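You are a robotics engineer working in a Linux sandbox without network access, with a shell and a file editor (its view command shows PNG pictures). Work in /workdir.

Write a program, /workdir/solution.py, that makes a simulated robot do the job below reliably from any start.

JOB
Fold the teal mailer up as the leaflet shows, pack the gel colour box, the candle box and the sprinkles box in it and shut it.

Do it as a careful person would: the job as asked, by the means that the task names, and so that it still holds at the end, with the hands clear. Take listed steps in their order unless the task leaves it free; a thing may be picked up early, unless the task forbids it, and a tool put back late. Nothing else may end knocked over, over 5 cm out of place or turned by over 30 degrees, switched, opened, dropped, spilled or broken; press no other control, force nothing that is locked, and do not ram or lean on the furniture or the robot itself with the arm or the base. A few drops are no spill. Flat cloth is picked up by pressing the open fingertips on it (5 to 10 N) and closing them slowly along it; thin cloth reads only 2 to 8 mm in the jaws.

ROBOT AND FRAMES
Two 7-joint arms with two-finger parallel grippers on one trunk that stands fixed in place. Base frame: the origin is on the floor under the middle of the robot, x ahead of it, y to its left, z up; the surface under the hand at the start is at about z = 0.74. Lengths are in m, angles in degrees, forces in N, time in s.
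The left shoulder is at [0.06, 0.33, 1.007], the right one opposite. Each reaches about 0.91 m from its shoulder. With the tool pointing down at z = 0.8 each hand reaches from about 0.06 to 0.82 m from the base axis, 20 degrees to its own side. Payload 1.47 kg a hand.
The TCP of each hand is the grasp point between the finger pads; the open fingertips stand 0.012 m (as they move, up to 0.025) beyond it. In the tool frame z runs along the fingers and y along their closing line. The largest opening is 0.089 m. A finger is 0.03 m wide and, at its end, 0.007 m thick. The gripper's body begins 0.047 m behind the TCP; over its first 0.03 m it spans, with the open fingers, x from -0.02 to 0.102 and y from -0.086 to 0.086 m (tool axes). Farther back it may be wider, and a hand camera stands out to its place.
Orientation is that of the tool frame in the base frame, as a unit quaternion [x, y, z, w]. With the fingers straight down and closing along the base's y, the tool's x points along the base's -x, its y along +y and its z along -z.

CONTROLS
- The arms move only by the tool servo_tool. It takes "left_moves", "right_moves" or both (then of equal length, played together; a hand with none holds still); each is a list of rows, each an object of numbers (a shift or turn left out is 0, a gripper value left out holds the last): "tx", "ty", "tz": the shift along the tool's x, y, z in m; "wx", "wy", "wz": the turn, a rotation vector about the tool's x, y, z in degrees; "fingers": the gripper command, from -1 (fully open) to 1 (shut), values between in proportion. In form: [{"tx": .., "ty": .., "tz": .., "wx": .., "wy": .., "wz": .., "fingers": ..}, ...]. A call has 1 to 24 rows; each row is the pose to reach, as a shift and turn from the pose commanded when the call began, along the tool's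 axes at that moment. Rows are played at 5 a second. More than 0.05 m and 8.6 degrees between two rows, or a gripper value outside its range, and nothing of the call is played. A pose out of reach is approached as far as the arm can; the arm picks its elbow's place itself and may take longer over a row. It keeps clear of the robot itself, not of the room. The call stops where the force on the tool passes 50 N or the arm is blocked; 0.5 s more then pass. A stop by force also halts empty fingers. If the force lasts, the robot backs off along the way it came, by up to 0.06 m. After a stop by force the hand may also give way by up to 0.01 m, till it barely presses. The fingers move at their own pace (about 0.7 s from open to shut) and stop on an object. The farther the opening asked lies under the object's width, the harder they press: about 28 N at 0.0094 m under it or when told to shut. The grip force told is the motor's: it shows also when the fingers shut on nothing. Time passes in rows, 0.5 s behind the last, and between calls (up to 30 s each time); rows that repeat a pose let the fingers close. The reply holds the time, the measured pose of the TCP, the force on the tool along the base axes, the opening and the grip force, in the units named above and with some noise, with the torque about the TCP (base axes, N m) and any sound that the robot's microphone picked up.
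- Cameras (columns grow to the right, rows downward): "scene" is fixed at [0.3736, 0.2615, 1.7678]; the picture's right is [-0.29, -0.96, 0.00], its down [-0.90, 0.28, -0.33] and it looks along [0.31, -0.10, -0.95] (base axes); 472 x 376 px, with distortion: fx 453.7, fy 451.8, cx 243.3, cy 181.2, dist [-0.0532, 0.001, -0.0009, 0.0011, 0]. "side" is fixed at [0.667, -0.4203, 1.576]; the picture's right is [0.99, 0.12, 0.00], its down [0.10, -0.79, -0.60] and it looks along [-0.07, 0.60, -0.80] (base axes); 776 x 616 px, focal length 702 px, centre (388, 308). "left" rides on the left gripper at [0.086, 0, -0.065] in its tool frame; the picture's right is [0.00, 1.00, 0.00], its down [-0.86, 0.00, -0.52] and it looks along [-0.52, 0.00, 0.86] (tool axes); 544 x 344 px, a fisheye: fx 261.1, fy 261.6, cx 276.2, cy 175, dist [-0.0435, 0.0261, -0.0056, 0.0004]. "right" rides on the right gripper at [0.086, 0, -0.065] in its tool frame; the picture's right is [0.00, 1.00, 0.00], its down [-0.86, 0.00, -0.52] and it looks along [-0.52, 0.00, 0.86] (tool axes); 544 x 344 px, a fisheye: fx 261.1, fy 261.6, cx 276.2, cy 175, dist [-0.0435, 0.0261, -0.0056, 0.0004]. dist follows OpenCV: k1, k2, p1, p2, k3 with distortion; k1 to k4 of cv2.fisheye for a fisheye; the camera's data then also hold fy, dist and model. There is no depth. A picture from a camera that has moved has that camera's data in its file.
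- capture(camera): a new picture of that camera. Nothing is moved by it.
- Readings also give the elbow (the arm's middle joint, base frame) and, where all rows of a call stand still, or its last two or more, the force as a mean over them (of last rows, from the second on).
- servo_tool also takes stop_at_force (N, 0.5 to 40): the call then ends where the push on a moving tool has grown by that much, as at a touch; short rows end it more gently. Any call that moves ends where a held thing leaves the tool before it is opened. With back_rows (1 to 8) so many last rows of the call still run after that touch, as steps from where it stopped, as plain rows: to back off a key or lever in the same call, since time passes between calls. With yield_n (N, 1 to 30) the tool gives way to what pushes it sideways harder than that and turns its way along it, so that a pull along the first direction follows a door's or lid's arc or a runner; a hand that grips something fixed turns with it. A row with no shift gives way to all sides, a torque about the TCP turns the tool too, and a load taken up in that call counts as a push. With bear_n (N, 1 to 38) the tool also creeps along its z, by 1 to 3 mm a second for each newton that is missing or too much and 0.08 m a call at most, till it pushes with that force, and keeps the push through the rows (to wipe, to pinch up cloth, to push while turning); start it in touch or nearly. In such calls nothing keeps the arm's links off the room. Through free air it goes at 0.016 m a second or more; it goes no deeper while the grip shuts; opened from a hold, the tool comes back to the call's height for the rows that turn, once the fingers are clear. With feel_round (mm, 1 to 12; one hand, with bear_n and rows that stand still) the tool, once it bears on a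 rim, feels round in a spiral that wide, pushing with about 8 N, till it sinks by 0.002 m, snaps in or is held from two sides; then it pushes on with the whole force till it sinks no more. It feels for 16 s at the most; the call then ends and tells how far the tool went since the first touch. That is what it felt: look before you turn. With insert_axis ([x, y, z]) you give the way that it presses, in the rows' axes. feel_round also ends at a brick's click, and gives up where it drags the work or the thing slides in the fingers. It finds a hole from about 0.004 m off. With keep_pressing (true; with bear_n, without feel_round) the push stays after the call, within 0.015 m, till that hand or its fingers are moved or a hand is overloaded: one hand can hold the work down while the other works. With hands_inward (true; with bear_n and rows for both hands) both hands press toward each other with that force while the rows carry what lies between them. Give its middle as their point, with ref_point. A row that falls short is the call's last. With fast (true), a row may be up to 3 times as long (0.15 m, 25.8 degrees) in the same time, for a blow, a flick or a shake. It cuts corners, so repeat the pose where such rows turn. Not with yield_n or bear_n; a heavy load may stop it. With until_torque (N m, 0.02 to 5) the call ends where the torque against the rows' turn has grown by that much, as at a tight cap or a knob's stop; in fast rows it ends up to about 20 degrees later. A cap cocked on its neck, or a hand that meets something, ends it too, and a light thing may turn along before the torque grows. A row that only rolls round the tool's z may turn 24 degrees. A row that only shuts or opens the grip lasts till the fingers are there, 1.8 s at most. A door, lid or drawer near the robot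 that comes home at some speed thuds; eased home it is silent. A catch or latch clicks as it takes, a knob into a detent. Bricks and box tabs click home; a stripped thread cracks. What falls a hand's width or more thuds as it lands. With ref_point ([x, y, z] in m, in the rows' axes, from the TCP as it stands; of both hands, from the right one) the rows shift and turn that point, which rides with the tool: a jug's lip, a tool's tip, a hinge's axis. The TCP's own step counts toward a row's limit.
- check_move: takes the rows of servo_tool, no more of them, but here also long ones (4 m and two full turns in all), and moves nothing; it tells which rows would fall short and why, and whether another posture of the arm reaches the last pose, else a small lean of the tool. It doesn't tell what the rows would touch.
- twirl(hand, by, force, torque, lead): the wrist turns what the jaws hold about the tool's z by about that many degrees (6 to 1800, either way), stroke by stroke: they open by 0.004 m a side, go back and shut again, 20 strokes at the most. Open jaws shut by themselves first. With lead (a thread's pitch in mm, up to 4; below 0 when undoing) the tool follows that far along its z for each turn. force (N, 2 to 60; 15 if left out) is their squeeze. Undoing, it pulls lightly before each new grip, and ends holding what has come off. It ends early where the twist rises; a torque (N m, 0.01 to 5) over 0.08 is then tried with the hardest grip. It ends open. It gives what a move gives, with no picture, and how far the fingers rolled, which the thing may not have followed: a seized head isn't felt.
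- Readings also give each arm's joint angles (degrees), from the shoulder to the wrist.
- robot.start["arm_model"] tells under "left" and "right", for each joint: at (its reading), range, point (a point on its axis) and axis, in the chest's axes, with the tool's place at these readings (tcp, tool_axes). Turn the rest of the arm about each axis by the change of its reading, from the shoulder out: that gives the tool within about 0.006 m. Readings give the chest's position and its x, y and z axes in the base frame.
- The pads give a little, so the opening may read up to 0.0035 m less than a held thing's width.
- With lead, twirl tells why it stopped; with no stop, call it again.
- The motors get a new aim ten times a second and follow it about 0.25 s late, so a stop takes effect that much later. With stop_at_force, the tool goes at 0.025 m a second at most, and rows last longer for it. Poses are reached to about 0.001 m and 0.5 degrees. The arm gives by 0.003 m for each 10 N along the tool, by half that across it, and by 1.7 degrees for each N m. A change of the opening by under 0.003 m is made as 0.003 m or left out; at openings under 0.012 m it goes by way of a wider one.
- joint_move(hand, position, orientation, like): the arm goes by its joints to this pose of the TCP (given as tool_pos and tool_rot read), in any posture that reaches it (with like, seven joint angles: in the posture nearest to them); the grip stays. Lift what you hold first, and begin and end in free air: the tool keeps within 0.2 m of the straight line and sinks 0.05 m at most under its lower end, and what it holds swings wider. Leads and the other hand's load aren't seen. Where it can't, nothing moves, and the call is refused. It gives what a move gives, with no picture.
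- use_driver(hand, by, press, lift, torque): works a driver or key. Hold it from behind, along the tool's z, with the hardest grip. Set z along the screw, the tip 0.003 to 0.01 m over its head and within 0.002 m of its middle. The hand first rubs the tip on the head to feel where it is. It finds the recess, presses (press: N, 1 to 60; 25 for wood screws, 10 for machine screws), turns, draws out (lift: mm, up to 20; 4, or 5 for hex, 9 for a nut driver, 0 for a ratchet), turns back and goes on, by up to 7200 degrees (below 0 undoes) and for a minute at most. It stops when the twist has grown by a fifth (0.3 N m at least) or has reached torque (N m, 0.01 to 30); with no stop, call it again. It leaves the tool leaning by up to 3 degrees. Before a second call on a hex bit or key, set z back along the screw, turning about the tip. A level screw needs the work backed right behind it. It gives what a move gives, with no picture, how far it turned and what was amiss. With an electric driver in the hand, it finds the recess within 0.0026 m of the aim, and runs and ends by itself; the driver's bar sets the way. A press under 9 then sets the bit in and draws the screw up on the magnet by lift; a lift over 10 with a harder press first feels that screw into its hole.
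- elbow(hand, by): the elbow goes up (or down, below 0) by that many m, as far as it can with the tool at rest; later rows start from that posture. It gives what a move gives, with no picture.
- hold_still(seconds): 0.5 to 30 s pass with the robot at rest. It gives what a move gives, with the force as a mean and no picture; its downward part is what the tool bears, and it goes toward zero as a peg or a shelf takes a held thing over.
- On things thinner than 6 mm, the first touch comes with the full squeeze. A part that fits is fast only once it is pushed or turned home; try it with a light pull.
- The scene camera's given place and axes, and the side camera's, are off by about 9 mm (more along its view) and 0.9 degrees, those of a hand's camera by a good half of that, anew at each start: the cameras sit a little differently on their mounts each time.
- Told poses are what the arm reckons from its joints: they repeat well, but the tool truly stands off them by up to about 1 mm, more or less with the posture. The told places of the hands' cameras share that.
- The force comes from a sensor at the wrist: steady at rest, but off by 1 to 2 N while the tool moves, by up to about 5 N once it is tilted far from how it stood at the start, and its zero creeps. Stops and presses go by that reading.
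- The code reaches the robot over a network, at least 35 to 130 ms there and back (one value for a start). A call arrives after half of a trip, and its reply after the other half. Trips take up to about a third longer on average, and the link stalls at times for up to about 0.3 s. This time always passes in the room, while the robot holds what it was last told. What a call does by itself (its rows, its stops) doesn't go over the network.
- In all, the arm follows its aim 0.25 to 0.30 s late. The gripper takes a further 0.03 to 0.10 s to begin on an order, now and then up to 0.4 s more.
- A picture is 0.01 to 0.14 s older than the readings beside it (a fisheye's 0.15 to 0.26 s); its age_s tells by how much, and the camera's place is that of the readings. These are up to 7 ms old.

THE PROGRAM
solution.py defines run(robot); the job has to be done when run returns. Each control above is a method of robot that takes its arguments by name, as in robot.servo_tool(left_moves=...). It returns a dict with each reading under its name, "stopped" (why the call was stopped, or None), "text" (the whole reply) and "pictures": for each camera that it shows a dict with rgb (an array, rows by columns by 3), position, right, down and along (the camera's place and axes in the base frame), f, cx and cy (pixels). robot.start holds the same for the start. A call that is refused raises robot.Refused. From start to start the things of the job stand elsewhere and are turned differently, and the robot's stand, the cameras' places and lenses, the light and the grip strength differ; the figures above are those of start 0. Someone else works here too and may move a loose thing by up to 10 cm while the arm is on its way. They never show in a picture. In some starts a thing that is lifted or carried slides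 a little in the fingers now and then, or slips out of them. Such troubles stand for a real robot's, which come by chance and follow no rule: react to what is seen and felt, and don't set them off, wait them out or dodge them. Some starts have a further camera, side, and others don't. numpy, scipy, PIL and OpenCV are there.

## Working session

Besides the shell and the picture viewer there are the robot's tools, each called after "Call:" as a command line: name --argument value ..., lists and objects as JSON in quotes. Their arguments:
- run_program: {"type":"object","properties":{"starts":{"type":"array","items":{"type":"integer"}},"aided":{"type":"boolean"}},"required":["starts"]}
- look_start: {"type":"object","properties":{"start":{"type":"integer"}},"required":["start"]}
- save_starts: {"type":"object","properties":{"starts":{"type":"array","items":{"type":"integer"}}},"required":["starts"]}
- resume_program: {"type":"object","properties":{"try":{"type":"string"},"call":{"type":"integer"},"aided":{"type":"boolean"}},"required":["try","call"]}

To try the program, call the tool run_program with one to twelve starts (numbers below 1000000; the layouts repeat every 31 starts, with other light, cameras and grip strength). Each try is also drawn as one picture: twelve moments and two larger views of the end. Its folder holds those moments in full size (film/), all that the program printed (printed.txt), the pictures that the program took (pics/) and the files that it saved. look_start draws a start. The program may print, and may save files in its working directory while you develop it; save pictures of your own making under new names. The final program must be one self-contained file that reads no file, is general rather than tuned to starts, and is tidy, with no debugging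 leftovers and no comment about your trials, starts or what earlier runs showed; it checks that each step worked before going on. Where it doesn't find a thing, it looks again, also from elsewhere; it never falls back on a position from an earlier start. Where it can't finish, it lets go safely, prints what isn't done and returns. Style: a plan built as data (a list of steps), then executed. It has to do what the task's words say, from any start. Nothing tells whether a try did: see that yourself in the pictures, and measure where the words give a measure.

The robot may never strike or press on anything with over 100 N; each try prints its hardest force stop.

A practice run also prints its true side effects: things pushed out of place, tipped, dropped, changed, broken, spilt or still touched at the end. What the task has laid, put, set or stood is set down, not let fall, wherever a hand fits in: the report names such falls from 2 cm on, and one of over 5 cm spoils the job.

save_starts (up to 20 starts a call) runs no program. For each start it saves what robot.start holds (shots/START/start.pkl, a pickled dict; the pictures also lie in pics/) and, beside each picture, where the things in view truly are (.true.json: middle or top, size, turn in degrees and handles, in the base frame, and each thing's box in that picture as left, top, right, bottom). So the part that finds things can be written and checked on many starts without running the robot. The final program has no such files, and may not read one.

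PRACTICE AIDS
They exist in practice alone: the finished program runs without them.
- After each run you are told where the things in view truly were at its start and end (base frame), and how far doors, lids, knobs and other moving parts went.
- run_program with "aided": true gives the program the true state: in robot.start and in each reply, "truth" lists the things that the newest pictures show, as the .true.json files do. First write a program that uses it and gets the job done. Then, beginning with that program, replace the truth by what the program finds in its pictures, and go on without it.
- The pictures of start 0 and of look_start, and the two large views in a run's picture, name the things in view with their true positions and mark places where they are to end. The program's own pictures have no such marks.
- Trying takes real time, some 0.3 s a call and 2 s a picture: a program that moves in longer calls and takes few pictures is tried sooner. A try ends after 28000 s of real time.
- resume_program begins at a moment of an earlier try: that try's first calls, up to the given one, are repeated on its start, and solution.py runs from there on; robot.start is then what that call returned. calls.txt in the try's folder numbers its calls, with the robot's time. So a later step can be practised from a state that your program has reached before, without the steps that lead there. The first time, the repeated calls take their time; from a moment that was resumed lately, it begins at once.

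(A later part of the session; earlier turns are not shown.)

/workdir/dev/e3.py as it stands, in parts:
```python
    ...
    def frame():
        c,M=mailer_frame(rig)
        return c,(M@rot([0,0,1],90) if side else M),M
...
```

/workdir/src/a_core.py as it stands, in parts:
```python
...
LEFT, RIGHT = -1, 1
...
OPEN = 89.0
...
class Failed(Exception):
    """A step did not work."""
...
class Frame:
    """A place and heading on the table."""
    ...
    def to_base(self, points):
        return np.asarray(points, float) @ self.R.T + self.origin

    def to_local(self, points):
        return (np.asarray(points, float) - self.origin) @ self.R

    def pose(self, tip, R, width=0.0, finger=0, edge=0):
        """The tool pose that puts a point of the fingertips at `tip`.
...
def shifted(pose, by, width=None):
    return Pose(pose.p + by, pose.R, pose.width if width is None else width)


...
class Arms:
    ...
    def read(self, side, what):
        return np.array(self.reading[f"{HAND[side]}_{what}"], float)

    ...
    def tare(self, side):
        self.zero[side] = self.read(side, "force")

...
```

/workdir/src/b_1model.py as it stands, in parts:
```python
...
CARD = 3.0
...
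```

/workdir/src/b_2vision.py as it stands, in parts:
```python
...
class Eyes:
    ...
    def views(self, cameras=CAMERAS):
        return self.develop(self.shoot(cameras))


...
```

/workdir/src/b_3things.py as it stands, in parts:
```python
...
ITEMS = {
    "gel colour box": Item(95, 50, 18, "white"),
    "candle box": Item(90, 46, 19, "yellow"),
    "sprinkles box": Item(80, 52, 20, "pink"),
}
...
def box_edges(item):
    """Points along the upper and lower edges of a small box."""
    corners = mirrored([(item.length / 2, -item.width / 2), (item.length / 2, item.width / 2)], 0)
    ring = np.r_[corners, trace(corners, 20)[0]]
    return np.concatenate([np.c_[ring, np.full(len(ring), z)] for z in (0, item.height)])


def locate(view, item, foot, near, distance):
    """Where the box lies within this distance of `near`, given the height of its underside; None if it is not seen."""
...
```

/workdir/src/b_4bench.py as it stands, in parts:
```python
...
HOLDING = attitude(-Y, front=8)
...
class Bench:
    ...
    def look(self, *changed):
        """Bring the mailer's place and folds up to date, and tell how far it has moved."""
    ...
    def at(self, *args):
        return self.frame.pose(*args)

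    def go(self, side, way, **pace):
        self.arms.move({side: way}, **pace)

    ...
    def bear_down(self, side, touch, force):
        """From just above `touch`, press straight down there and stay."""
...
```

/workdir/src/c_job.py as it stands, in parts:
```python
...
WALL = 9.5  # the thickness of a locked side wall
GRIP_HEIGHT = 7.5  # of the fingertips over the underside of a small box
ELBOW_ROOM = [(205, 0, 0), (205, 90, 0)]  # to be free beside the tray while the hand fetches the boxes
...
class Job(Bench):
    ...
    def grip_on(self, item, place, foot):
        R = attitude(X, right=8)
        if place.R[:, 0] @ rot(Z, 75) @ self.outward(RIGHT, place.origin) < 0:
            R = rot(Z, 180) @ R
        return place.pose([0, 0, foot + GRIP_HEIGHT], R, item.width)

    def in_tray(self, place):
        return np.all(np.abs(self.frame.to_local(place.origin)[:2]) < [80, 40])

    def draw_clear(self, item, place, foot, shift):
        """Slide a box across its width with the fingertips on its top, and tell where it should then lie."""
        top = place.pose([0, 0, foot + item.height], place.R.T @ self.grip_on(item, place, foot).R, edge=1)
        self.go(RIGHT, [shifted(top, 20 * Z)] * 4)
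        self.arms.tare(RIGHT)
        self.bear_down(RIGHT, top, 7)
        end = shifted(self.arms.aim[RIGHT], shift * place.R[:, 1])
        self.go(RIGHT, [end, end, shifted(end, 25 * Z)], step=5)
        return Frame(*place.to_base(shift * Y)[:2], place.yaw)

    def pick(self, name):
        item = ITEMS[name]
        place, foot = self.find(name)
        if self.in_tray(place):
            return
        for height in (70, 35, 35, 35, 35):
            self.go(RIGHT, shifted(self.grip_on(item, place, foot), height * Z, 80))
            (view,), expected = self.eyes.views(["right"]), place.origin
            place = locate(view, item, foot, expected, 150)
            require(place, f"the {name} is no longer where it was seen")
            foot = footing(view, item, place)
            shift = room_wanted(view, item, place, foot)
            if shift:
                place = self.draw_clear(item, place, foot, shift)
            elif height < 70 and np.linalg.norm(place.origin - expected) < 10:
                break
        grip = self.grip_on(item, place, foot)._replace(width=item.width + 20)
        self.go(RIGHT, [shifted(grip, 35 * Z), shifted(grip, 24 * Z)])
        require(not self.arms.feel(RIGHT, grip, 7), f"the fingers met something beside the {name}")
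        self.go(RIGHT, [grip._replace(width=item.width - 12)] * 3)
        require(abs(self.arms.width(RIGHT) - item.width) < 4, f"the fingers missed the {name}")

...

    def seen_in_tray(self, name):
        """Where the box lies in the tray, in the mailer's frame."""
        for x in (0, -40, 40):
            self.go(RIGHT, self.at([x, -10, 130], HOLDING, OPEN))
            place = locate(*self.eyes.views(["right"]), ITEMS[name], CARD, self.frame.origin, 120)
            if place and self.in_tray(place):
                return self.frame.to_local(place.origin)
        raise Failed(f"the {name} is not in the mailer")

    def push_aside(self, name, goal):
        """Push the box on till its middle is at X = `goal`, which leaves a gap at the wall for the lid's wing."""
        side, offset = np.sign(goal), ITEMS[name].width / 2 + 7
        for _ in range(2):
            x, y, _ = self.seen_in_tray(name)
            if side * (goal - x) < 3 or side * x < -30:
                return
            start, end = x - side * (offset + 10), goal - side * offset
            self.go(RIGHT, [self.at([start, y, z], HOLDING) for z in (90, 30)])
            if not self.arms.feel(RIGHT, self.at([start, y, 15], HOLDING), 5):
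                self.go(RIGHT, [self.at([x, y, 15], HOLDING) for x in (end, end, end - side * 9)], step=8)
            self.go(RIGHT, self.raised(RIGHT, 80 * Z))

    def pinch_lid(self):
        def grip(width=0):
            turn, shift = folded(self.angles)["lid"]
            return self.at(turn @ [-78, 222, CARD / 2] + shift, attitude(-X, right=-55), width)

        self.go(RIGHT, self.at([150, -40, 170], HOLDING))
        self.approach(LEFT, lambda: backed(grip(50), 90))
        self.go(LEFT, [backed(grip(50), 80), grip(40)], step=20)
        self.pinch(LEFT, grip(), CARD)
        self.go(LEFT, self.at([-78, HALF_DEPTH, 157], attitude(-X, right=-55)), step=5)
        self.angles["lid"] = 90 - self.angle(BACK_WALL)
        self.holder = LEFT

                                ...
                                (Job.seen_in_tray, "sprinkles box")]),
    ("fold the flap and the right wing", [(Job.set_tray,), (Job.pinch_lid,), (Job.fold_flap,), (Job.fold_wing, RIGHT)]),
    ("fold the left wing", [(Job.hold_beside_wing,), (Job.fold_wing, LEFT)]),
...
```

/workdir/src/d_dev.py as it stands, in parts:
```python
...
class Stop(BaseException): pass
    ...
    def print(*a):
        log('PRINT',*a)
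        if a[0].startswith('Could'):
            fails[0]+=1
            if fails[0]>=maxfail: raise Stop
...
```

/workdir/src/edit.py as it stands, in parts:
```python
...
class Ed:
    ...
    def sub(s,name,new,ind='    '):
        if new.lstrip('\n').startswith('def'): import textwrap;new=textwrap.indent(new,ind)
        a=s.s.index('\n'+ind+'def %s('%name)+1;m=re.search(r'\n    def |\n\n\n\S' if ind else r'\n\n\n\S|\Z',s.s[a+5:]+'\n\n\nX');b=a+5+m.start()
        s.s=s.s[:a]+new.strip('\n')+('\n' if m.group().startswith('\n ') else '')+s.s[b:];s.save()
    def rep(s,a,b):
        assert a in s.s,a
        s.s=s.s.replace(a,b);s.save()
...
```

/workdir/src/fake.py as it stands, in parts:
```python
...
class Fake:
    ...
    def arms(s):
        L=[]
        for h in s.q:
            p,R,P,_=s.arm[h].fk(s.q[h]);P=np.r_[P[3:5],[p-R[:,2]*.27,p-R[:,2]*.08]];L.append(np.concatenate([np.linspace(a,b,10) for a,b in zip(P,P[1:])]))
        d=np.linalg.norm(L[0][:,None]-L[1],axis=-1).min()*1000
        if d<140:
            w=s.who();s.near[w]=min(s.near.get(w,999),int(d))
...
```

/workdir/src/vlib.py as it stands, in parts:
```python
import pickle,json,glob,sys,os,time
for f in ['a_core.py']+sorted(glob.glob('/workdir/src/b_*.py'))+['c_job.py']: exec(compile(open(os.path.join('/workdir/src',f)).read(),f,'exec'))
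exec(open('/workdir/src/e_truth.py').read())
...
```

```bash
cd /workdir/src; cat > /tmp/bx2.py <<'E'
import pickle,glob,sys,numpy as np
for d in ['064_start1000','064_start1001','064_start1003']:
    data=pickle.load(open('/workdir/runs/'+d+'/data.pkl','rb'));T={}
    print(d)
    for n,who,r,aim in data:
        seen=[t['name'] for t in r.get('truth') or []]
        for t in r.get('truth') or []: T[t['name']]=t
        if who.startswith(('push_aside','seen_in','put_in:1','put_in:2')) and 'right_tool_pos' in r:
            t=T['candle box'];m=T['teal mailer']
            if abs(t['centre'][1]-m['centre'][1])<.1: print(n,who,t['centre'],t['size'],t['yaw'],t['tilt'],'candle box' in seen,m['centre'],r['right_tool_pos'],r['right_grip_width'])
E
python3 /tmp/bx2.py; cat b_3things.py
```

```text
064_start1000
275 put_in:11 [0.482, 0.109, 0.833] [0.09, 0.046, 0.019] 179.0 0 True [0.479, 0.131, 0.741] [0.4772, 0.1096, 0.8547] 0.0453
280 put_in:17 [0.483, 0.109, 0.783] [0.09, 0.046, 0.019] -180.0 0 True [0.479, 0.131, 0.741] [0.478, 0.1091, 0.805] 0.0453
281 put_in:18 [0.483, 0.109, 0.753] [0.09, 0.046, 0.019] -180.0 0 True [0.479, 0.131, 0.741] [0.4784, 0.1093, 0.7745] 0.0453
282 put_in:19 [0.483, 0.109, 0.752] [0.09, 0.046, 0.019] -180.0 0 True [0.479, 0.131, 0.741] [0.4778, 0.1092, 0.8043] 0.0512
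283 put_in:20 [0.483, 0.109, 0.752] [0.09, 0.046, 0.019] -180.0 0 True [0.479, 0.131, 0.741] [0.4714, 0.1334, 0.8485] 0.0701
284 seen_in_tray:3 [0.483, 0.109, 0.752] [0.09, 0.046, 0.019] -180.0 0 True [0.479, 0.131, 0.741] [0.468, 0.1335, 0.8818] 0.0887
286 push_aside:8 [0.483, 0.109, 0.752] [0.09, 0.046, 0.019] -180.0 0 True [0.479, 0.131, 0.741] [0.4825, 0.15, 0.7931] 0.0
287 push_aside:9 [0.483, 0.109, 0.752] [0.09, 0.046, 0.019] -180.0 0 True [0.479, 0.131, 0.741] [0.4829, 0.1503, 0.7788] 0.0
288 push_aside:10 [0.483, 0.075, 0.761] [0.09, 0.046, 0.019] 179.0 24 True [0.479, 0.131, 0.741] [0.4828, 0.1097, 0.7791] 0.0
289 push_aside:11 [0.483, 0.069, 0.752] [0.09, 0.046, 0.019] 179.0 0 True [0.479, 0.131, 0.741] [0.4826, 0.11, 0.8586] 0.0
290 seen_in_tray:3 [0.483, 0.069, 0.752] [0.09, 0.046, 0.019] 179.0 0 True [0.479, 0.131, 0.741] [0.4683, 0.1337, 0.882] 0.0887
306 put_in:11 [0.483, 0.069, 0.752] [0.09, 0.046, 0.019] 179.0 0 True [0.479, 0.131, 0.741] [0.4776, 0.131, 0.8537] 0.0521
311 put_in:17 [0.483, 0.069, 0.752] [0.09, 0.046, 0.019] 179.0 0 True [0.479, 0.131, 0.741] [0.4783, 0.1311, 0.8034] 0.0521
312 put_in:18 [0.483, 0.069, 0.752] [0.09, 0.046, 0.019] 179.0 0 True [0.479, 0.131, 0.741] [0.4778, 0.1313, 0.7778] 0.0521
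313 put_in:19 [0.483, 0.069, 0.752] [0.09, 0.046, 0.019] 179.0 0 True [0.479, 0.131, 0.741] [0.4775, 0.1311, 0.8073] 0.0573
314 put_in:20 [0.483, 0.069, 0.752] [0.09, 0.046, 0.019] 179.0 0 True [0.479, 0.131, 0.741] [0.4725, 0.1319, 0.8473] 0.0701
315 seen_in_tray:3 [0.483, 0.069, 0.752] [0.09, 0.046, 0.019] 179.0 0 True [0.479, 0.131, 0.741] [0.4683, 0.133, 0.8818] 0.0887
064_start1001
278 put_in:11 [0.478, 0.175, 0.835] [0.09, 0.046, 0.019] 0.0 0 True [0.48, 0.199, 0.741] [0.4762, 0.1745, 0.8551] 0.0451
283 put_in:17 [0.482, 0.175, 0.785] [0.09, 0.046, 0.019] 0.0 0 True [0.48, 0.199, 0.741] [0.4799, 0.1749, 0.8046] 0.0451
284 put_in:18 [0.481, 0.175, 0.753] [0.09, 0.046, 0.019] 0.0 0 True [0.48, 0.199, 0.741] [0.4791, 0.1751, 0.7728] 0.0451
285 put_in:19 [0.481, 0.175, 0.752] [0.09, 0.046, 0.019] 0.0 0 True [0.48, 0.199, 0.741] [0.4794, 0.1742, 0.8025] 0.0512
286 put_in:20 [0.481, 0.175, 0.752] [0.09, 0.046, 0.019] 0.0 0 True [0.48, 0.199, 0.741] [0.4716, 0.1991, 0.848] 0.0704
287 seen_in_tray:3 [0.481, 0.175, 0.752] [0.09, 0.046, 0.019] 0.0 0 True [0.48, 0.199, 0.741] [0.4686, 0.1997, 0.8806] 0.0888
289 push_aside:8 [0.481, 0.175, 0.752] [0.09, 0.046, 0.019] 0.0 0 True [0.48, 0.199, 0.741] [0.481, 0.2139, 0.7937] 0.0
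290 push_aside:9 [0.481, 0.175, 0.752] [0.09, 0.046, 0.019] 0.0 0 True [0.48, 0.199, 0.741] [0.4806, 0.2133, 0.7778] 0.0
291 push_aside:10 [0.481, 0.132, 0.752] [0.09, 0.046, 0.019] -1.0 0 True [0.48, 0.199, 0.741] [0.4814, 0.1759, 0.779] 0.0
292 push_aside:11 [0.481, 0.132, 0.752] [0.09, 0.046, 0.019] -1.0 0 True [0.48, 0.199, 0.741] [0.4814, 0.1755, 0.8593] 0.0
293 seen_in_tray:3 [0.481, 0.132, 0.752] [0.09, 0.046, 0.019] -1.0 0 True [0.48, 0.199, 0.741] [0.4684, 0.1986, 0.8812] 0.0888
341 put_in:11 [0.481, 0.132, 0.752] [0.09, 0.046, 0.019] -1.0 0 True [0.48, 0.199, 0.741] [0.4758, 0.1965, 0.8535] 0.052
346 put_in:17 [0.481, 0.132, 0.752] [0.09, 0.046, 0.019] -1.0 0 True [0.48, 0.199, 0.741] [0.4799, 0.1971, 0.8037] 0.052
347 put_in:18 [0.481, 0.132, 0.752] [0.09, 0.046, 0.019] -1.0 0 True [0.48, 0.199, 0.741] [0.48, 0.1971, 0.7753] 0.052
348 put_in:19 [0.481, 0.13, 0.752] [0.09, 0.046, 0.019] 0.0 0 True [0.48, 0.199, 0.741] [0.4804, 0.1967, 0.8058] 0.0573
349 put_in:20 [0.481, 0.13, 0.752] [0.09, 0.046, 0.019] 0.0 0 True [0.48, 0.199, 0.741] [0.4724, 0.198, 0.8488] 0.0701
350 seen_in_tray:3 [0.481, 0.13, 0.752] [0.09, 0.046, 0.019] 0.0 0 True [0.48, 0.199, 0.741] [0.4685, 0.1982, 0.8824] 0.0888
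064_start1003
283 put_in:11 [0.483, 0.154, 0.833] [0.09, 0.046, 0.019] 179.0 0 True [0.481, 0.181, 0.741] [0.4799, 0.1541, 0.8553] 0.0451
288 put_in:17 [0.485, 0.156, 0.784] [0.09, 0.046, 0.019] 179.0 0 True [0.481, 0.181, 0.741] [0.4815, 0.1556, 0.8059] 0.0451
289 put_in:18 [0.485, 0.156, 0.753] [0.09, 0.046, 0.019] 179.0 0 True [0.481, 0.181, 0.741] [0.4818, 0.1557, 0.7745] 0.0451
290 put_in:19 [0.485, 0.156, 0.752] [0.09, 0.046, 0.019] 179.0 0 True [0.481, 0.181, 0.741] [0.4813, 0.1555, 0.8045] 0.0512
291 put_in:20 [0.485, 0.156, 0.752] [0.09, 0.046, 0.019] 179.0 0 True [0.481, 0.181, 0.741] [0.4739, 0.1789, 0.8478] 0.0704
292 seen_in_tray:3 [0.485, 0.156, 0.752] [0.09, 0.046, 0.019] 179.0 0 True [0.481, 0.181, 0.741] [0.47, 0.1798, 0.882] 0.0888
294 push_aside:8 [0.485, 0.156, 0.752] [0.09, 0.046, 0.019] 179.0 0 True [0.481, 0.181, 0.741] [0.4844, 0.1949, 0.7945] 0.0
295 push_aside:9 [0.485, 0.156, 0.752] [0.09, 0.046, 0.019] 179.0 0 True [0.481, 0.181, 0.741] [0.4841, 0.1946, 0.7783] 0.0
296 push_aside:10 [0.486, 0.118, 0.752] [0.09, 0.046, 0.019] -179.0 0 True [0.481, 0.181, 0.741] [0.4845, 0.1566, 0.7787] 0.0
297 push_aside:11 [0.486, 0.118, 0.752] [0.09, 0.046, 0.019] -179.0 0 True [0.481, 0.181, 0.741] [0.4837, 0.1564, 0.8593] 0.0
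298 seen_in_tray:3 [0.486, 0.118, 0.752] [0.09, 0.046, 0.019] -179.0 0 True [0.481, 0.181, 0.741] [0.4699, 0.1795, 0.8814] 0.0888
314 put_in:11 [0.486, 0.118, 0.752] [0.09, 0.046, 0.019] -179.0 0 True [0.481, 0.181, 0.741] [0.4788, 0.176, 0.8537] 0.052
319 put_in:17 [0.486, 0.118, 0.752] [0.09, 0.046, 0.019] -179.0 0 True [0.481, 0.181, 0.741] [0.4846, 0.1767, 0.8037] 0.052
320 put_in:18 [0.486, 0.118, 0.752] [0.09, 0.046, 0.019] -179.0 0 True [0.481, 0.181, 0.741] [0.484, 0.1769, 0.7766] 0.052
321 put_in:19 [0.486, 0.116, 0.752] [0.09, 0.046, 0.019] -180.0 0 True [0.481, 0.181, 0.741] [0.484, 0.1772, 0.8068] 0.0573
322 put_in:20 [0.486, 0.116, 0.752] [0.09, 0.046, 0.019] -180.0 0 True [0.481, 0.181, 0.741] [0.4748, 0.1797, 0.8488] 0.0701
323 seen_in_tray:3 [0.486, 0.116, 0.752] [0.09, 0.046, 0.019] -180.0 0 True [0.481, 0.181, 0.741] [0.4707, 0.1796, 0.8814] 0.0888


# ------------------------------------------------------------------------------- small boxes

Item = namedtuple("Item", "length width height colour")
ITEMS = {
    "gel colour box": Item(95, 50, 18, "white"),
    "candle box": Item(90, 46, 19, "yellow"),
    "sprinkles box": Item(80, 52, 20, "pink"),
}
BOARD = 8.0


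def print_colours(view):
    """Where the picture is white, yellow and pink."""
    red, green, blue = np.moveaxis(view.balanced, -1, 0)
    yellow = (blue < 0.68 * green) & (green - blue > 2.1 * (red - green)) & (green < 1.1 * red) & (red > 0.3)
    pink = (red > 1.15 * green) & (blue > green) & (blue < red) & (red > 0.3)
    white = (blue > 0.84 * green) & (green > 0.9 * red) & (green < 1.15 * red) & (green > 0.5)
    return {"white": white, "yellow": yellow, "pink": pink}


def patches(view, colour):
    """The convex outlines of the patches of this colour, each with and without the glare beside it."""
    colours = print_colours(view)
    others = np.any([mask for name, mask in colours.items() if name not in (colour, "white")], axis=0)
    brightness = view.balanced[..., 1]
    masks = ([colours[colour] & (brightness > least) for least in (0.5, 0.65, 0.85)] if colour == "white"
             else [colours[colour], colours[colour] | (brightness > 0.85) & ~view.wood])
    for mask in masks:
        mask = cv2.morphologyEx(np.uint8(mask), cv2.MORPH_OPEN, np.ones((3, 3)))
        mask = cv2.morphologyEx(mask, cv2.MORPH_CLOSE, np.ones((7, 7)))
        for contour in cv2.findContours(mask, cv2.RETR_EXTERNAL, cv2.CHAIN_APPROX_SIMPLE)[0]:
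            hull = cv2.convexHull(contour)[:, 0]
            if cv2.contourArea(hull) > 400:
                within = cv2.fillConvexPoly(np.zeros_like(mask), hull, 1) > 0
                if colours[colour][within].mean() > max(0.25, 3 * others[within].mean()):
                    yield hull


def box_edges(item):
    """Points along the upper and lower edges of a small box."""
    corners = mirrored([(item.length / 2, -item.width / 2), (item.length / 2, item.width / 2)], 0)
    ring = np.r_[corners, trace(corners, 20)[0]]
    return np.concatenate([np.c_[ring, np.full(len(ring), z)] for z in (0, item.height)])


def locate(view, item, foot, near, distance):
    """Where the box lies within this distance of `near`, given the height of its underside; None if it is not seen."""
    offsets = np.stack(np.meshgrid(*[np.linspace(-distance, distance, 61)] * 2, [0]), -1).reshape(-1, 3)
    spots = [*near[:2], TABLE + foot + item.height] + offsets
    pixels, edges = view.project(spots), box_edges(item) + foot * Z
    ways = np.array(cos_sin(np.arange(0, 360, 10)))
    best, least = None, 2.5

    def misses(place, hull):
        scale = view.focal[0] / np.linalg.norm(Frame(*place).to_base(foot * Z) - view.position)
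        gaps = (view.project(Frame(*place).to_base(edges)) @ ways).max(axis=0) - (hull @ ways).max(axis=0)
        return (gaps - np.clip(gaps.mean(), -1.5, 1.5)) / scale

    for hull in patches(view, item.colour):
        nearest = np.linalg.norm(pixels - (hull.min(axis=0) + hull.max(axis=0)) / 2, axis=1).argmin()
        if cv2.pointPolygonTest(hull, tuple(pixels[nearest]), False) < 0:
            continue
        guess = min(([*spots[nearest, :2], yaw] for yaw in range(0, 180, 15)),
                    key=lambda place: np.abs(misses(place, hull)).mean())
        if np.abs(misses(guess, hull)).mean() < 14:
            result = least_squares(misses, guess, args=(hull,), loss="soft_l1")
            if np.abs(result.fun).mean() < least:
                best, least = Frame(*result.x), np.abs(result.fun).mean()
    return best


def footing(view, item, place):
    """The height of what the box lies on, by what shows round it: the table, the mailer or the board."""
    ring = view.project(place.to_base(box_edges(item) * [1.2, 1.4, 0] + BOARD / 2 * Z))
    if sample(view.teal, ring).mean() > 0.5:
        return CARD
    return 0 if sample(view.wood, ring).mean() > 0.75 else BOARD


def room_wanted(view, item, place, foot):
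    """How far the box has to go across its width for a finger to fit between it and its neighbour."""
    for other in ITEMS.values():
        neighbour = other != item and locate(view, other, foot, place.origin, 130)
        if neighbour:
            along, across, _ = place.to_local(neighbour.to_base(box_edges(other))).T
            gap = np.abs(across[np.abs(along) < 25]).min(initial=np.inf) - item.width / 2
            if gap < 25:
                return np.sign(across.mean()) * (gap - 36)
    return 0


# ------------------------------------------------------------------------- room on the table

class Room:
    """The table's front edge, and how far each spot is from the other things on the table."""

    CORNER, CELL = np.array([100, -500]), 4

    def __init__(self, views, frame):
        x, y = np.meshgrid(self.CORNER[0] + self.CELL * np.arange(230), self.CORNER[1] + self.CELL * np.arange(320))
        spots = np.stack([x, y, np.full(x.shape, TABLE)], -1)
        redness = [-sample(view.contrast, view.project(spots[100:250])) for view in views]
        rises = np.median(np.diff(redness), axis=1).sum(axis=0)
        self.edge = x[0, 20 + np.convolve(rises, [1, 2, 1], "same")[20:85].argmax()] + self.CELL / 2
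        free = np.zeros(x.shape, np.uint8)
        outline = self.cells(SHAPE.place(frame, {})[0])
        for i in range(len(PANELS)):
            cv2.fillPoly(free, [np.int32(outline[SHAPE.panel == i])], 1)
        seen_bare = sum(sample(cv2.erode(np.uint8(view.wood), np.ones((3, 3))), view.project(spots)) for view in views)
        free |= cv2.morphologyEx(np.uint8(seen_bare > 1.5), cv2.MORPH_OPEN, np.ones((3, 3)))
        free = cv2.morphologyEx(free | (x < self.edge + 10), cv2.MORPH_CLOSE, np.ones((5, 5)))
        outside, inside = (cv2.distanceTransform(mask, cv2.DIST_L2, 5) for mask in (free, 1 - free))
        self.clearance = self.CELL * (outside - inside)

    def cells(self, points):
        return (points[..., :2] - self.CORNER) / self.CELL

    def crowding(self, frames, footprint):
        """By how much the footprint comes too near other things, at the worst of these places."""
        points = np.concatenate([frame.to_base(footprint) for frame in frames])
        return max(0, 15 - sample(self.clearance, self.cells(points)).min())

    def choose(self, options, footprint):
        """The best of these (frame, drawback) pairs that has room for the footprint."""
        return min(options, key=lambda option: option[1] + 10 * self.crowding([option[0]], footprint))[0]

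    def path(self, start, goal, footprint):
        """Places on the way from `start` to `goal`, bowed aside as far as is needed to pass other things."""
        def bowed(bow):
            return [Frame(*(start.origin + f * (goal.origin - start.origin))[:2] + np.sin(np.pi * f) * np.array(bow),
                          start.yaw + f * wrap(goal.yaw - start.yaw)) for f in np.linspace(0.1, 1, 10)]

        def drawback(bow):
            frames = bowed(bow)
            overhang = max(0, self.edge + 90 - min(frame.origin[0] for frame in frames))
            return np.hypot(*bow) + 10 * (self.crowding(frames, footprint) + overhang)

        return bowed(min(((dx, dy) for dx in range(-80, 81, 20) for dy in range(-80, 81, 20)), key=drawback))
```

```bash
cd /workdir/src; cat edit.py; cat > /tmp/p.py <<'E'
from edit import Ed
e=Ed('c_job.py')
e.sub('draw_clear','''
def draw(self, top, shift):
    """Slide a box with the fingertips on its top."""
    self.go(RIGHT, [shifted(top, 20 * Z)] * 4)
    self.arms.tare(RIGHT)
    self.bear_down(RIGHT, top, 7)
    end = shifted(self.arms.aim[RIGHT], shift)
    self.go(RIGHT, [end, end, shifted(end, 25 * Z)], step=5)
''')
e.rep('''                place = self.draw_clear(item, place, foot, shift)
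''','''                R = place.R.T @ self.grip_on(item, place, foot).R
                self.draw(place.pose([0, 0, foot + item.height], R, edge=1), shift * place.R[:, 1])
                place = Frame(*place.to_base(shift * Y)[:2], place.yaw)
''')
e.sub('seen_in_tray','''
def seen_in_tray(self, name):
    """Where the edges of the box lie in the tray, in the mailer's frame."""
    for x in (0, -40, 40):
        self.go(RIGHT, self.at([x, -10, 130], HOLDING, OPEN))
        place = locate(*self.eyes.views(["right"]), ITEMS[name], CARD, self.frame.origin, 120)
        if place and self.in_tray(place):
            return self.frame.to_local(place.to_base(box_edges(ITEMS[name])))
    raise Failed(f"the {name} is not in the mailer")
''')
e.rep("x, y, _ = self.seen_in_tray(name)\n","x, y, _ = self.seen_in_tray(name).mean(axis=0)\n")
e.rep('''    def pinch_lid(self):
''','''    def clear_gap(self, name):
        """Draw the box back from the side wall, should it lie where the lid's wing has to go."""
        for _ in range(3):
            edges = self.seen_in_tray(name)
            (x, y, _), excess = edges.mean(axis=0), np.abs(edges[:, 0]).max() - WING_GAP
            if excess < 0:
                return
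            top = self.at([0.8 * x, y, CARD + ITEMS[name].height], HOLDING, 0, 0, 1)
            self.go(RIGHT, [shifted(top, 75 * Z)] * 3)
            self.draw(top, -np.sign(x) * (excess + 6) * self.frame.R[:, 0])
            self.go(RIGHT, shifted(top, 75 * Z))
            self.look()

    # The lid

    def pinch_lid(self):
''')
e.rep('''GRIP_HEIGHT = 7.5''','''WING_GAP = 88.5  # from this far off the middle, the tray has to stay empty for the lid's wings
GRIP_HEIGHT = 7.5''')
e.rep('''    ("fold the flap and the right wing", [(Job.set_tray,), (Job.pinch_lid,),''','''    ("make room for the lid", [(Job.set_tray,), (Job.clear_gap, "gel colour box"), (Job.clear_gap, "candle box")]),
    ("fold the flap and the right wing", [(Job.pinch_lid,),''')
E
PYTHONPATH=. python3 /tmp/p.py; python3 - <<'E'
exec(open('/workdir/src/vlib.py').read())
for k,v in ITEMS.items(): print(box_edges(v).mean(axis=0))
E
./rs 064_start1001 11.0 None
```

```text
import re
class Ed:
    def __init__(s,f): s.f='/workdir/src/'+f;s.s=open(s.f).read()
    def sub(s,name,new,ind='    '):
        if new.lstrip('\n').startswith('def'): import textwrap;new=textwrap.indent(new,ind)
        a=s.s.index('\n'+ind+'def %s('%name)+1;m=re.search(r'\n    def |\n\n\n\S' if ind else r'\n\n\n\S|\Z',s.s[a+5:]+'\n\n\nX');b=a+5+m.start()
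        s.s=s.s[:a]+new.strip('\n')+('\n' if m.group().startswith('\n ') else '')+s.s[b:];s.save()
    def rep(s,a,b):
        assert a in s.s,a
        s.s=s.s.replace(a,b);s.save()
    def save(s): open(s.f,'w').write(s.s.rstrip('\n')+'\n')
[0. 0. 9.]
[0.  0.  9.5]
[ 0.  0. 10.]
resume from call 351
```

```bash
cd /workdir/src; cat > /tmp/p.py <<'E'
from edit import Ed
e=Ed('c_job.py')
e.rep('''[(Job.set_tray,), (Job.clear_gap, "gel''','''[(Job.clear_gap, "gel''')
e.rep('''right wing", [(Job.pinch_lid,),''','''right wing", [(Job.set_tray,), (Job.pinch_lid,),''')
e.rep('''make room for the lid"''','''make room for the lid's wings"''')
E
PYTHONPATH=. python3 /tmp/p.py; ./rs 064_start1001 11.0 None
```

```text
resume from call 351
```

Call:
resume_program --try "064_start1001" --call 351 --aided true

```text
start 1001: the program ran to its end; ended at 759 s after 139 calls; force stops 0; side effects: none; picture: runs/065_start1001/film.png
truly, at the start (base frame, m): teal mailer middle [0.578, 0.257, 0.741], turned -79.0 degrees; gel colour box middle [0.604, -0.089, 0.757], turned -87.0 degrees; teal mailer inside top [0.582, 0.258, 0.743], turned -79.0 degrees; candle box middle [0.42, -0.091, 0.757], turned -86.0 degrees; sprinkles box middle [0.512, -0.09, 0.758], turned -93.0 degrees; teal mailer front wall middle [0.479, 0.238, 0.741], turned to 0.0 degrees (shut 90.0, open 0.0); teal mailer left front ear middle [0.455, 0.371, 0.741], turned to -0.0 degrees (shut 90.0, open 0.0); teal mailer right front ear middle [0.506, 0.106, 0.741], turned to -0.0 degrees (shut 90.0, open 0.0); teal mailer left outer wall middle [0.551, 0.397, 0.741], turned to 0.0 degrees (shut 90.0, open 0.0); teal mailer right outer wall middle [0.605, 0.117, 0.741], turned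 to 0.0 degrees (shut 90.0, open 0.0); teal mailer left wall top middle [0.544, 0.434, 0.741], turned to 0.0 degrees (shut 90.0, open 0.0); teal mailer back wall middle [0.677, 0.276, 0.741], turned to -0.0 degrees (shut 90.0, open 0.0); black slate board middle [0.512, -0.09, 0.744], turned -89.0 degrees; teal mailer right wall top middle [0.612, 0.08, 0.741], turned to 0.0 degrees (shut 90.0, open 0.0); teal mailer left inner wall middle [0.537, 0.47, 0.741], turned to 0.0 degrees (shut 90.0, open 0.0); teal mailer left back ear middle [0.65, 0.408, 0.741], turned to 0.0 degrees (shut 90.0, open 0.0)
truly, at the end (base frame, m): teal mailer middle [0.478, 0.128, 0.741], turned -90.0 degrees; gel colour box middle [0.472, 0.188, 0.752], turned 0.0 degrees; teal mailer inside top [0.482, 0.128, 0.743], turned -90.0 degrees; candle box middle [0.473, 0.063, 0.752], turned -2.0 degrees; sprinkles box middle [0.476, 0.125, 0.753], turned -1.0 degrees; teal mailer left wall top middle [0.478, 0.233, 0.81], turned to 86.6 degrees (shut 90.0, open 0.0); teal mailer left outer wall middle [0.478, 0.237, 0.776], turned to 89.6 degrees (shut 90.0, open 0.0); teal mailer left inner wall middle [0.478, 0.229, 0.776], turned to 92.8 degrees (shut 90.0, open 0.0); teal mailer left lid wing middle [0.478, 0.224, 0.782], turned to 91.4 degrees (shut 90.0, open 0.0); teal mailer left back ear middle [0.514, 0.233, 0.774], turned to 89.6 degrees (shut 90.0, open 0.0); teal mailer left front ear middle [0.442, 0.233, 0.775], turned to 89.6 degrees (shut 90.0, open 0.0); teal mailer lid middle [0.479, 0.128, 0.807], turned to 90.7 degrees (shut 90.0, open 0.0); teal mailer back wall middle [0.544, 0.128, 0.776], turned to 91.1 degrees (shut 90.0, open 0.0); teal mailer tuck flap middle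 [0.415, 0.128, 0.775], turned to 88.9 degrees (shut 90.0, open 0.0); teal mailer front wall middle [0.411, 0.128, 0.775], turned to 89.2 degrees (shut 90.0, open 0.0); black slate board middle [0.512, -0.09, 0.744], turned -89.0 degrees
truly, parts that move: teal mailer front wall turns from 90 (shut) to 0 (open) degrees: 0 at the start, 0 to 135 on the way, 89.2 at the end; teal mailer left front ear turns from 90 (shut) to 0 (open) degrees: -0 at the start, -1.5 to 156.4 on the way, 89.6 at the end; teal mailer right front ear turns from 90 (shut) to 0 (open) degrees: -0 at the start, -1.5 to 159.7 on the way, 89.6 at the end; teal mailer left outer wall turns from 90 (shut) to 0 (open) degrees: 0 at the start, 0 to 90.4 on the way, 89.6 at the end; teal mailer right outer wall turns from 90 (shut) to 0 (open) degrees: 0 at the start, -0.3 to 90.5 on the way, 89.7 at the end; teal mailer left wall top turns from 90 (shut) to 0 (open) degrees: 0 at the start, -0.7 to 88.3 on the way, 86.6 at the end; teal mailer back wall turns from 90 (shut) to 0 (open) degrees: -0 at the start, -1.7 to 126.6 on the way, 91.1 at the end; teal mailer right wall top turns from 90 (shut) to 0 (open) degrees: 0 at the start, 0 to 87.3 on the way, 81.7 at the end
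```

```bash
cd /workdir/src; ./lg 065_start1001 351 385 200
```

```text
#352 t554 seen_in_tray:3 m480,199,741/-90/0 bw=89 fw=90 liw=92 lwt=88 l=-11 rfe=90 riw=94 row=90 rwt=85 gel=480,260,752/0/0 can=480,130,752/0/0 spr=482,196,752/0/0 L 0,0,0 R 0,1,0
look #353 right gel foot 3.0 485,260,-1 err 5.1,1.5,-0.6
== 11.1 clear_gap candle box #353 t554 | 
#354 t555 seen_in_tray:3 L 0,0,0 R 0,1,0
look #355 right can foot 3.0 484,128,1 err 3.4,-1.6,0.6
#356 t557 clear_gap:8 rbe=90 L 0,0,0 R 0,1,0
#357 t559 draw:2 L 1,0,0 R 0,1,0
#358 t561 bear_down:2 lbe=90 can=480,132,752/0/0 L 0,0,0 R 1,0,7
#359 t563 draw:6 m481,201,741/-90/0 can=480,134,752/0/0 spr=484,200,752/0/0 L 0,0,0 R 1,1,0
#360 t564 clear_gap:10 L 0,0,0 R 1,1,0
look #363 clear_gap ag 0.98 0.2s err 0.6,-0.3,-0.2
#364 t566 seen_in_tray:3 L 0,0,0 R 0,1,0
look #365 right can foot 3.0 486,132,0 err 4.6,-2.0,0.3
#366 t568 clear_gap:8 L 0,0,0 R 0,1,0
#367 t569 draw:2 L 0,0,0 R 1,1,0
#368 t571 bear_down:2 can=480,136,752/0/0 L 0,0,0 R 1,1,7
#369 t573 draw:6 m482,207,741/-90/0 gel=480,268,752/0/0 can=480,140,752/0/0 spr=484,204,752/0/0 L 0,0,0 R 0,1,0
#370 t574 clear_gap:10 L 1,-1,0 R 1,1,0
look #373 clear_gap ag 0.98 0.2s err 0.7,-0.1,-0.2
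#374 t576 seen_in_tray:3 L 0,0,0 R 1,1,0
look #375 right can foot 3.0 484,138,1 err 3.5,-2.9,0.8
#376 t578 clear_gap:8 L 0,0,1 R 1,1,0
#377 t580 draw:2 L 0,0,0 R 1,1,0
#378 t581 bear_down:2 L 0,0,0 R 3,-1,9
#379 t582 press_harder:3 L 0,0,0 R 0,1,6
#380 t585 draw:6 m482,208,741/-90/0 gel=482,268,752/0/0 can=480,144,752/-2/0 spr=484,206,752/0/0 L 0,0,0 R 0,1,0
#381 t586 clear_gap:10 L 1,0,0 R 1,1,0
look #384 clear_gap ag 0.98 0.2s err 0.7,-0.5,-0.1
== 12.0 set_tray #384 t586 | bw=89 fw=90 lbe=90 liw=92 lwt=88 l=-11 rbe=90 rfe=90 riw=94 row=90 rwt=85
#385 t588 turn_hand:6 L 1,0,1 R 1,1,0
```

```bash
cd /workdir/src; cat > /tmp/p.py <<'E'
from edit import Ed
e=Ed('c_job.py')
e.rep("def draw(self, top, shift):","def draw(self, top, shift, force):")
e.rep("self.bear_down(RIGHT, top, 7)","self.bear_down(RIGHT, top, force)")
e.rep("edge=1), shift * place.R[:, 1])","edge=1), shift * place.R[:, 1], 7)")
e.rep("(excess + 6) * self.frame.R[:, 0])","(excess + 6) * self.frame.R[:, 0], 3)")
E
PYTHONPATH=. python3 /tmp/p.py; ./rs 064_start1001 11.0 12
```

```text
resume from call 351
```

Call:
resume_program --try "064_start1001" --call 351 --aided true

```text
start 1001: the program ran to its end; ended at 571 s after 18 calls; force stops 0; side effects: none; picture: runs/066_start1001/film.png
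truly, at the start (base frame, m): teal mailer middle [0.578, 0.257, 0.741], turned -79.0 degrees; gel colour box middle [0.604, -0.089, 0.757], turned -87.0 degrees; teal mailer inside top [0.582, 0.258, 0.743], turned -79.0 degrees; candle box middle [0.42, -0.091, 0.757], turned -86.0 degrees; sprinkles box middle [0.512, -0.09, 0.758], turned -93.0 degrees; teal mailer front wall middle [0.479, 0.238, 0.741], turned to 0.0 degrees (shut 90.0, open 0.0); teal mailer left front ear middle [0.455, 0.371, 0.741], turned to -0.0 degrees (shut 90.0, open 0.0); teal mailer right front ear middle [0.506, 0.106, 0.741], turned to -0.0 degrees (shut 90.0, open 0.0); teal mailer left outer wall middle [0.551, 0.397, 0.741], turned to 0.0 degrees (shut 90.0, open 0.0); teal mailer right outer wall middle [0.605, 0.117, 0.741], turned to 0.0 degrees (shut 90.0, open 0.0); teal mailer left wall top middle [0.544, 0.434, 0.741], turned to 0.0 degrees (shut 90.0, open 0.0); teal mailer back wall middle [0.677, 0.276, 0.741], turned to -0.0 degrees (shut 90.0, open 0.0); black slate board middle [0.512, -0.09, 0.744], turned -89.0 degrees; teal mailer right wall top middle [0.612, 0.08, 0.741], turned to 0.0 degrees (shut 90.0, open 0.0); teal mailer left inner wall middle [0.537, 0.47, 0.741], turned to 0.0 degrees (shut 90.0, open 0.0); teal mailer left back ear middle [0.65, 0.408, 0.741], turned to 0.0 degrees (shut 90.0, open 0.0)
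truly, at the end (base frame, m): teal mailer middle [0.48, 0.199, 0.741], turned -90.0 degrees; gel colour box middle [0.48, 0.26, 0.752], turned 0.0 degrees; teal mailer inside top [0.484, 0.199, 0.743], turned -90.0 degrees; candle box middle [0.482, 0.137, 0.752], turned -2.0 degrees; sprinkles box middle [0.482, 0.197, 0.753], turned 0.0 degrees; teal mailer lid middle [0.56, 0.199, 0.873], turned to -10.6 degrees (shut 90.0, open 0.0); teal mailer front wall middle [0.414, 0.2, 0.775], turned to 90.4 degrees (shut 90.0, open 0.0); teal mailer right wall top middle [0.48, 0.094, 0.81], turned to 85.2 degrees (shut 90.0, open 0.0); teal mailer left wall top middle [0.48, 0.305, 0.81], turned to 87.5 degrees (shut 90.0, open 0.0); teal mailer back wall middle [0.547, 0.199, 0.776], turned to 89.2 degrees (shut 90.0, open 0.0); teal mailer tuck flap middle [0.58, 0.199, 0.966], turned to -0.8 degrees (shut 90.0, open 0.0); teal mailer right inner wall middle [0.48, 0.098, 0.777], turned to 94.2 degrees (shut 90.0, open 0.0); teal mailer left inner wall middle [0.48, 0.301, 0.776], turned to 91.9 degrees (shut 90.0, open 0.0); teal mailer right outer wall middle [0.48, 0.091, 0.776], turned to 89.6 degrees (shut 90.0, open 0.0); teal mailer right front ear middle [0.444, 0.094, 0.774], turned to 89.6 degrees (shut 90.0, open 0.0); teal mailer right lid wing middle [0.56, 0.077, 0.874], turned to 0.2 degrees (shut 90.0, open 0.0)
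truly, parts that move: teal mailer front wall turns from 90 (shut) to 0 (open) degrees: 0 at the start, 0 to 90.4 on the way, 90.4 at the end; teal mailer left front ear turns from 90 (shut) to 0 (open) degrees: -0 at the start, -0 to -0 on the way, -0 at the end; teal mailer right front ear turns from 90 (shut) to 0 (open) degrees: -0 at the start, -0 to 89.6 on the way, 89.6 at the end; teal mailer left outer wall turns from 90 (shut) to 0 (open) degrees: 0 at the start, 0 to 89.6 on the way, 89.6 at the end; teal mailer right outer wall turns from 90 (shut) to 0 (open) degrees: 0 at the start, 0 to 89.6 on the way, 89.6 at the end; teal mailer left wall top turns from 90 (shut) to 0 (open) degrees: 0 at the start, 0 to 87.5 on the way, 87.5 at the end; teal mailer back wall turns from 90 (shut) to 0 (open) degrees: -0 at the start, -0 to 89.2 on the way, 89.2 at the end; teal mailer right wall top turns from 90 (shut) to 0 (open) degrees: 0 at the start, 0 to 85.2 on the way, 85.2 at the end
```

```bash
cd /workdir/src; ./lg 066_start1001 351 385 200
```

```text
#352 t554 seen_in_tray:3 m480,199,741/-90/0 bw=89 fw=90 liw=92 lwt=88 l=-11 rfe=90 riw=94 row=90 rwt=85 gel=480,260,752/0/0 can=480,130,752/0/0 spr=482,196,752/0/0 L 0,0,0 R 1,1,0
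look #353 right gel foot 3.0 None 
#354 t556 seen_in_tray:3 low=90 L 0,0,0 R 1,1,0
look #355 right gel foot 3.0 483,259,-0 err 3.3,0.3,-0.3
== 11.1 clear_gap candle box #355 t556 | 
#356 t558 seen_in_tray:3 L 0,0,1 R 0,1,0
look #357 right can foot 3.0 485,128,1 err 4.0,-2.1,0.8
#358 t561 clear_gap:8 rbe=90 L 0,0,1 R 0,1,0
#359 t562 draw:2 L 0,0,1 R 0,1,0
#360 t564 bear_down:2 can=480,132,752/0/0 L 0,0,1 R 2,0,5
#361 t565 press_harder:3 L 0,0,1 R 1,2,3
#362 t568 draw:6 can=482,136,752/-2/0 L 1,0,1 R 1,1,0
#363 t569 clear_gap:10 L 0,0,0 R 0,1,-1
look #366 clear_gap ag 0.98 0.2s err 0.6,-1.0,0.1
#367 t570 seen_in_tray:3 L 0,0,0 R 1,1,0
look #368 right can foot 3.0 485,134,-1 err 3.4,-2.8,1.5
PRINT The mailer is folded, packed and shut.
== end bw=89 fw=90 liw=92 low=90 lwt=88 l=-11 rbe=90 rfe=90 riw=94 row=90 rwt=85
```

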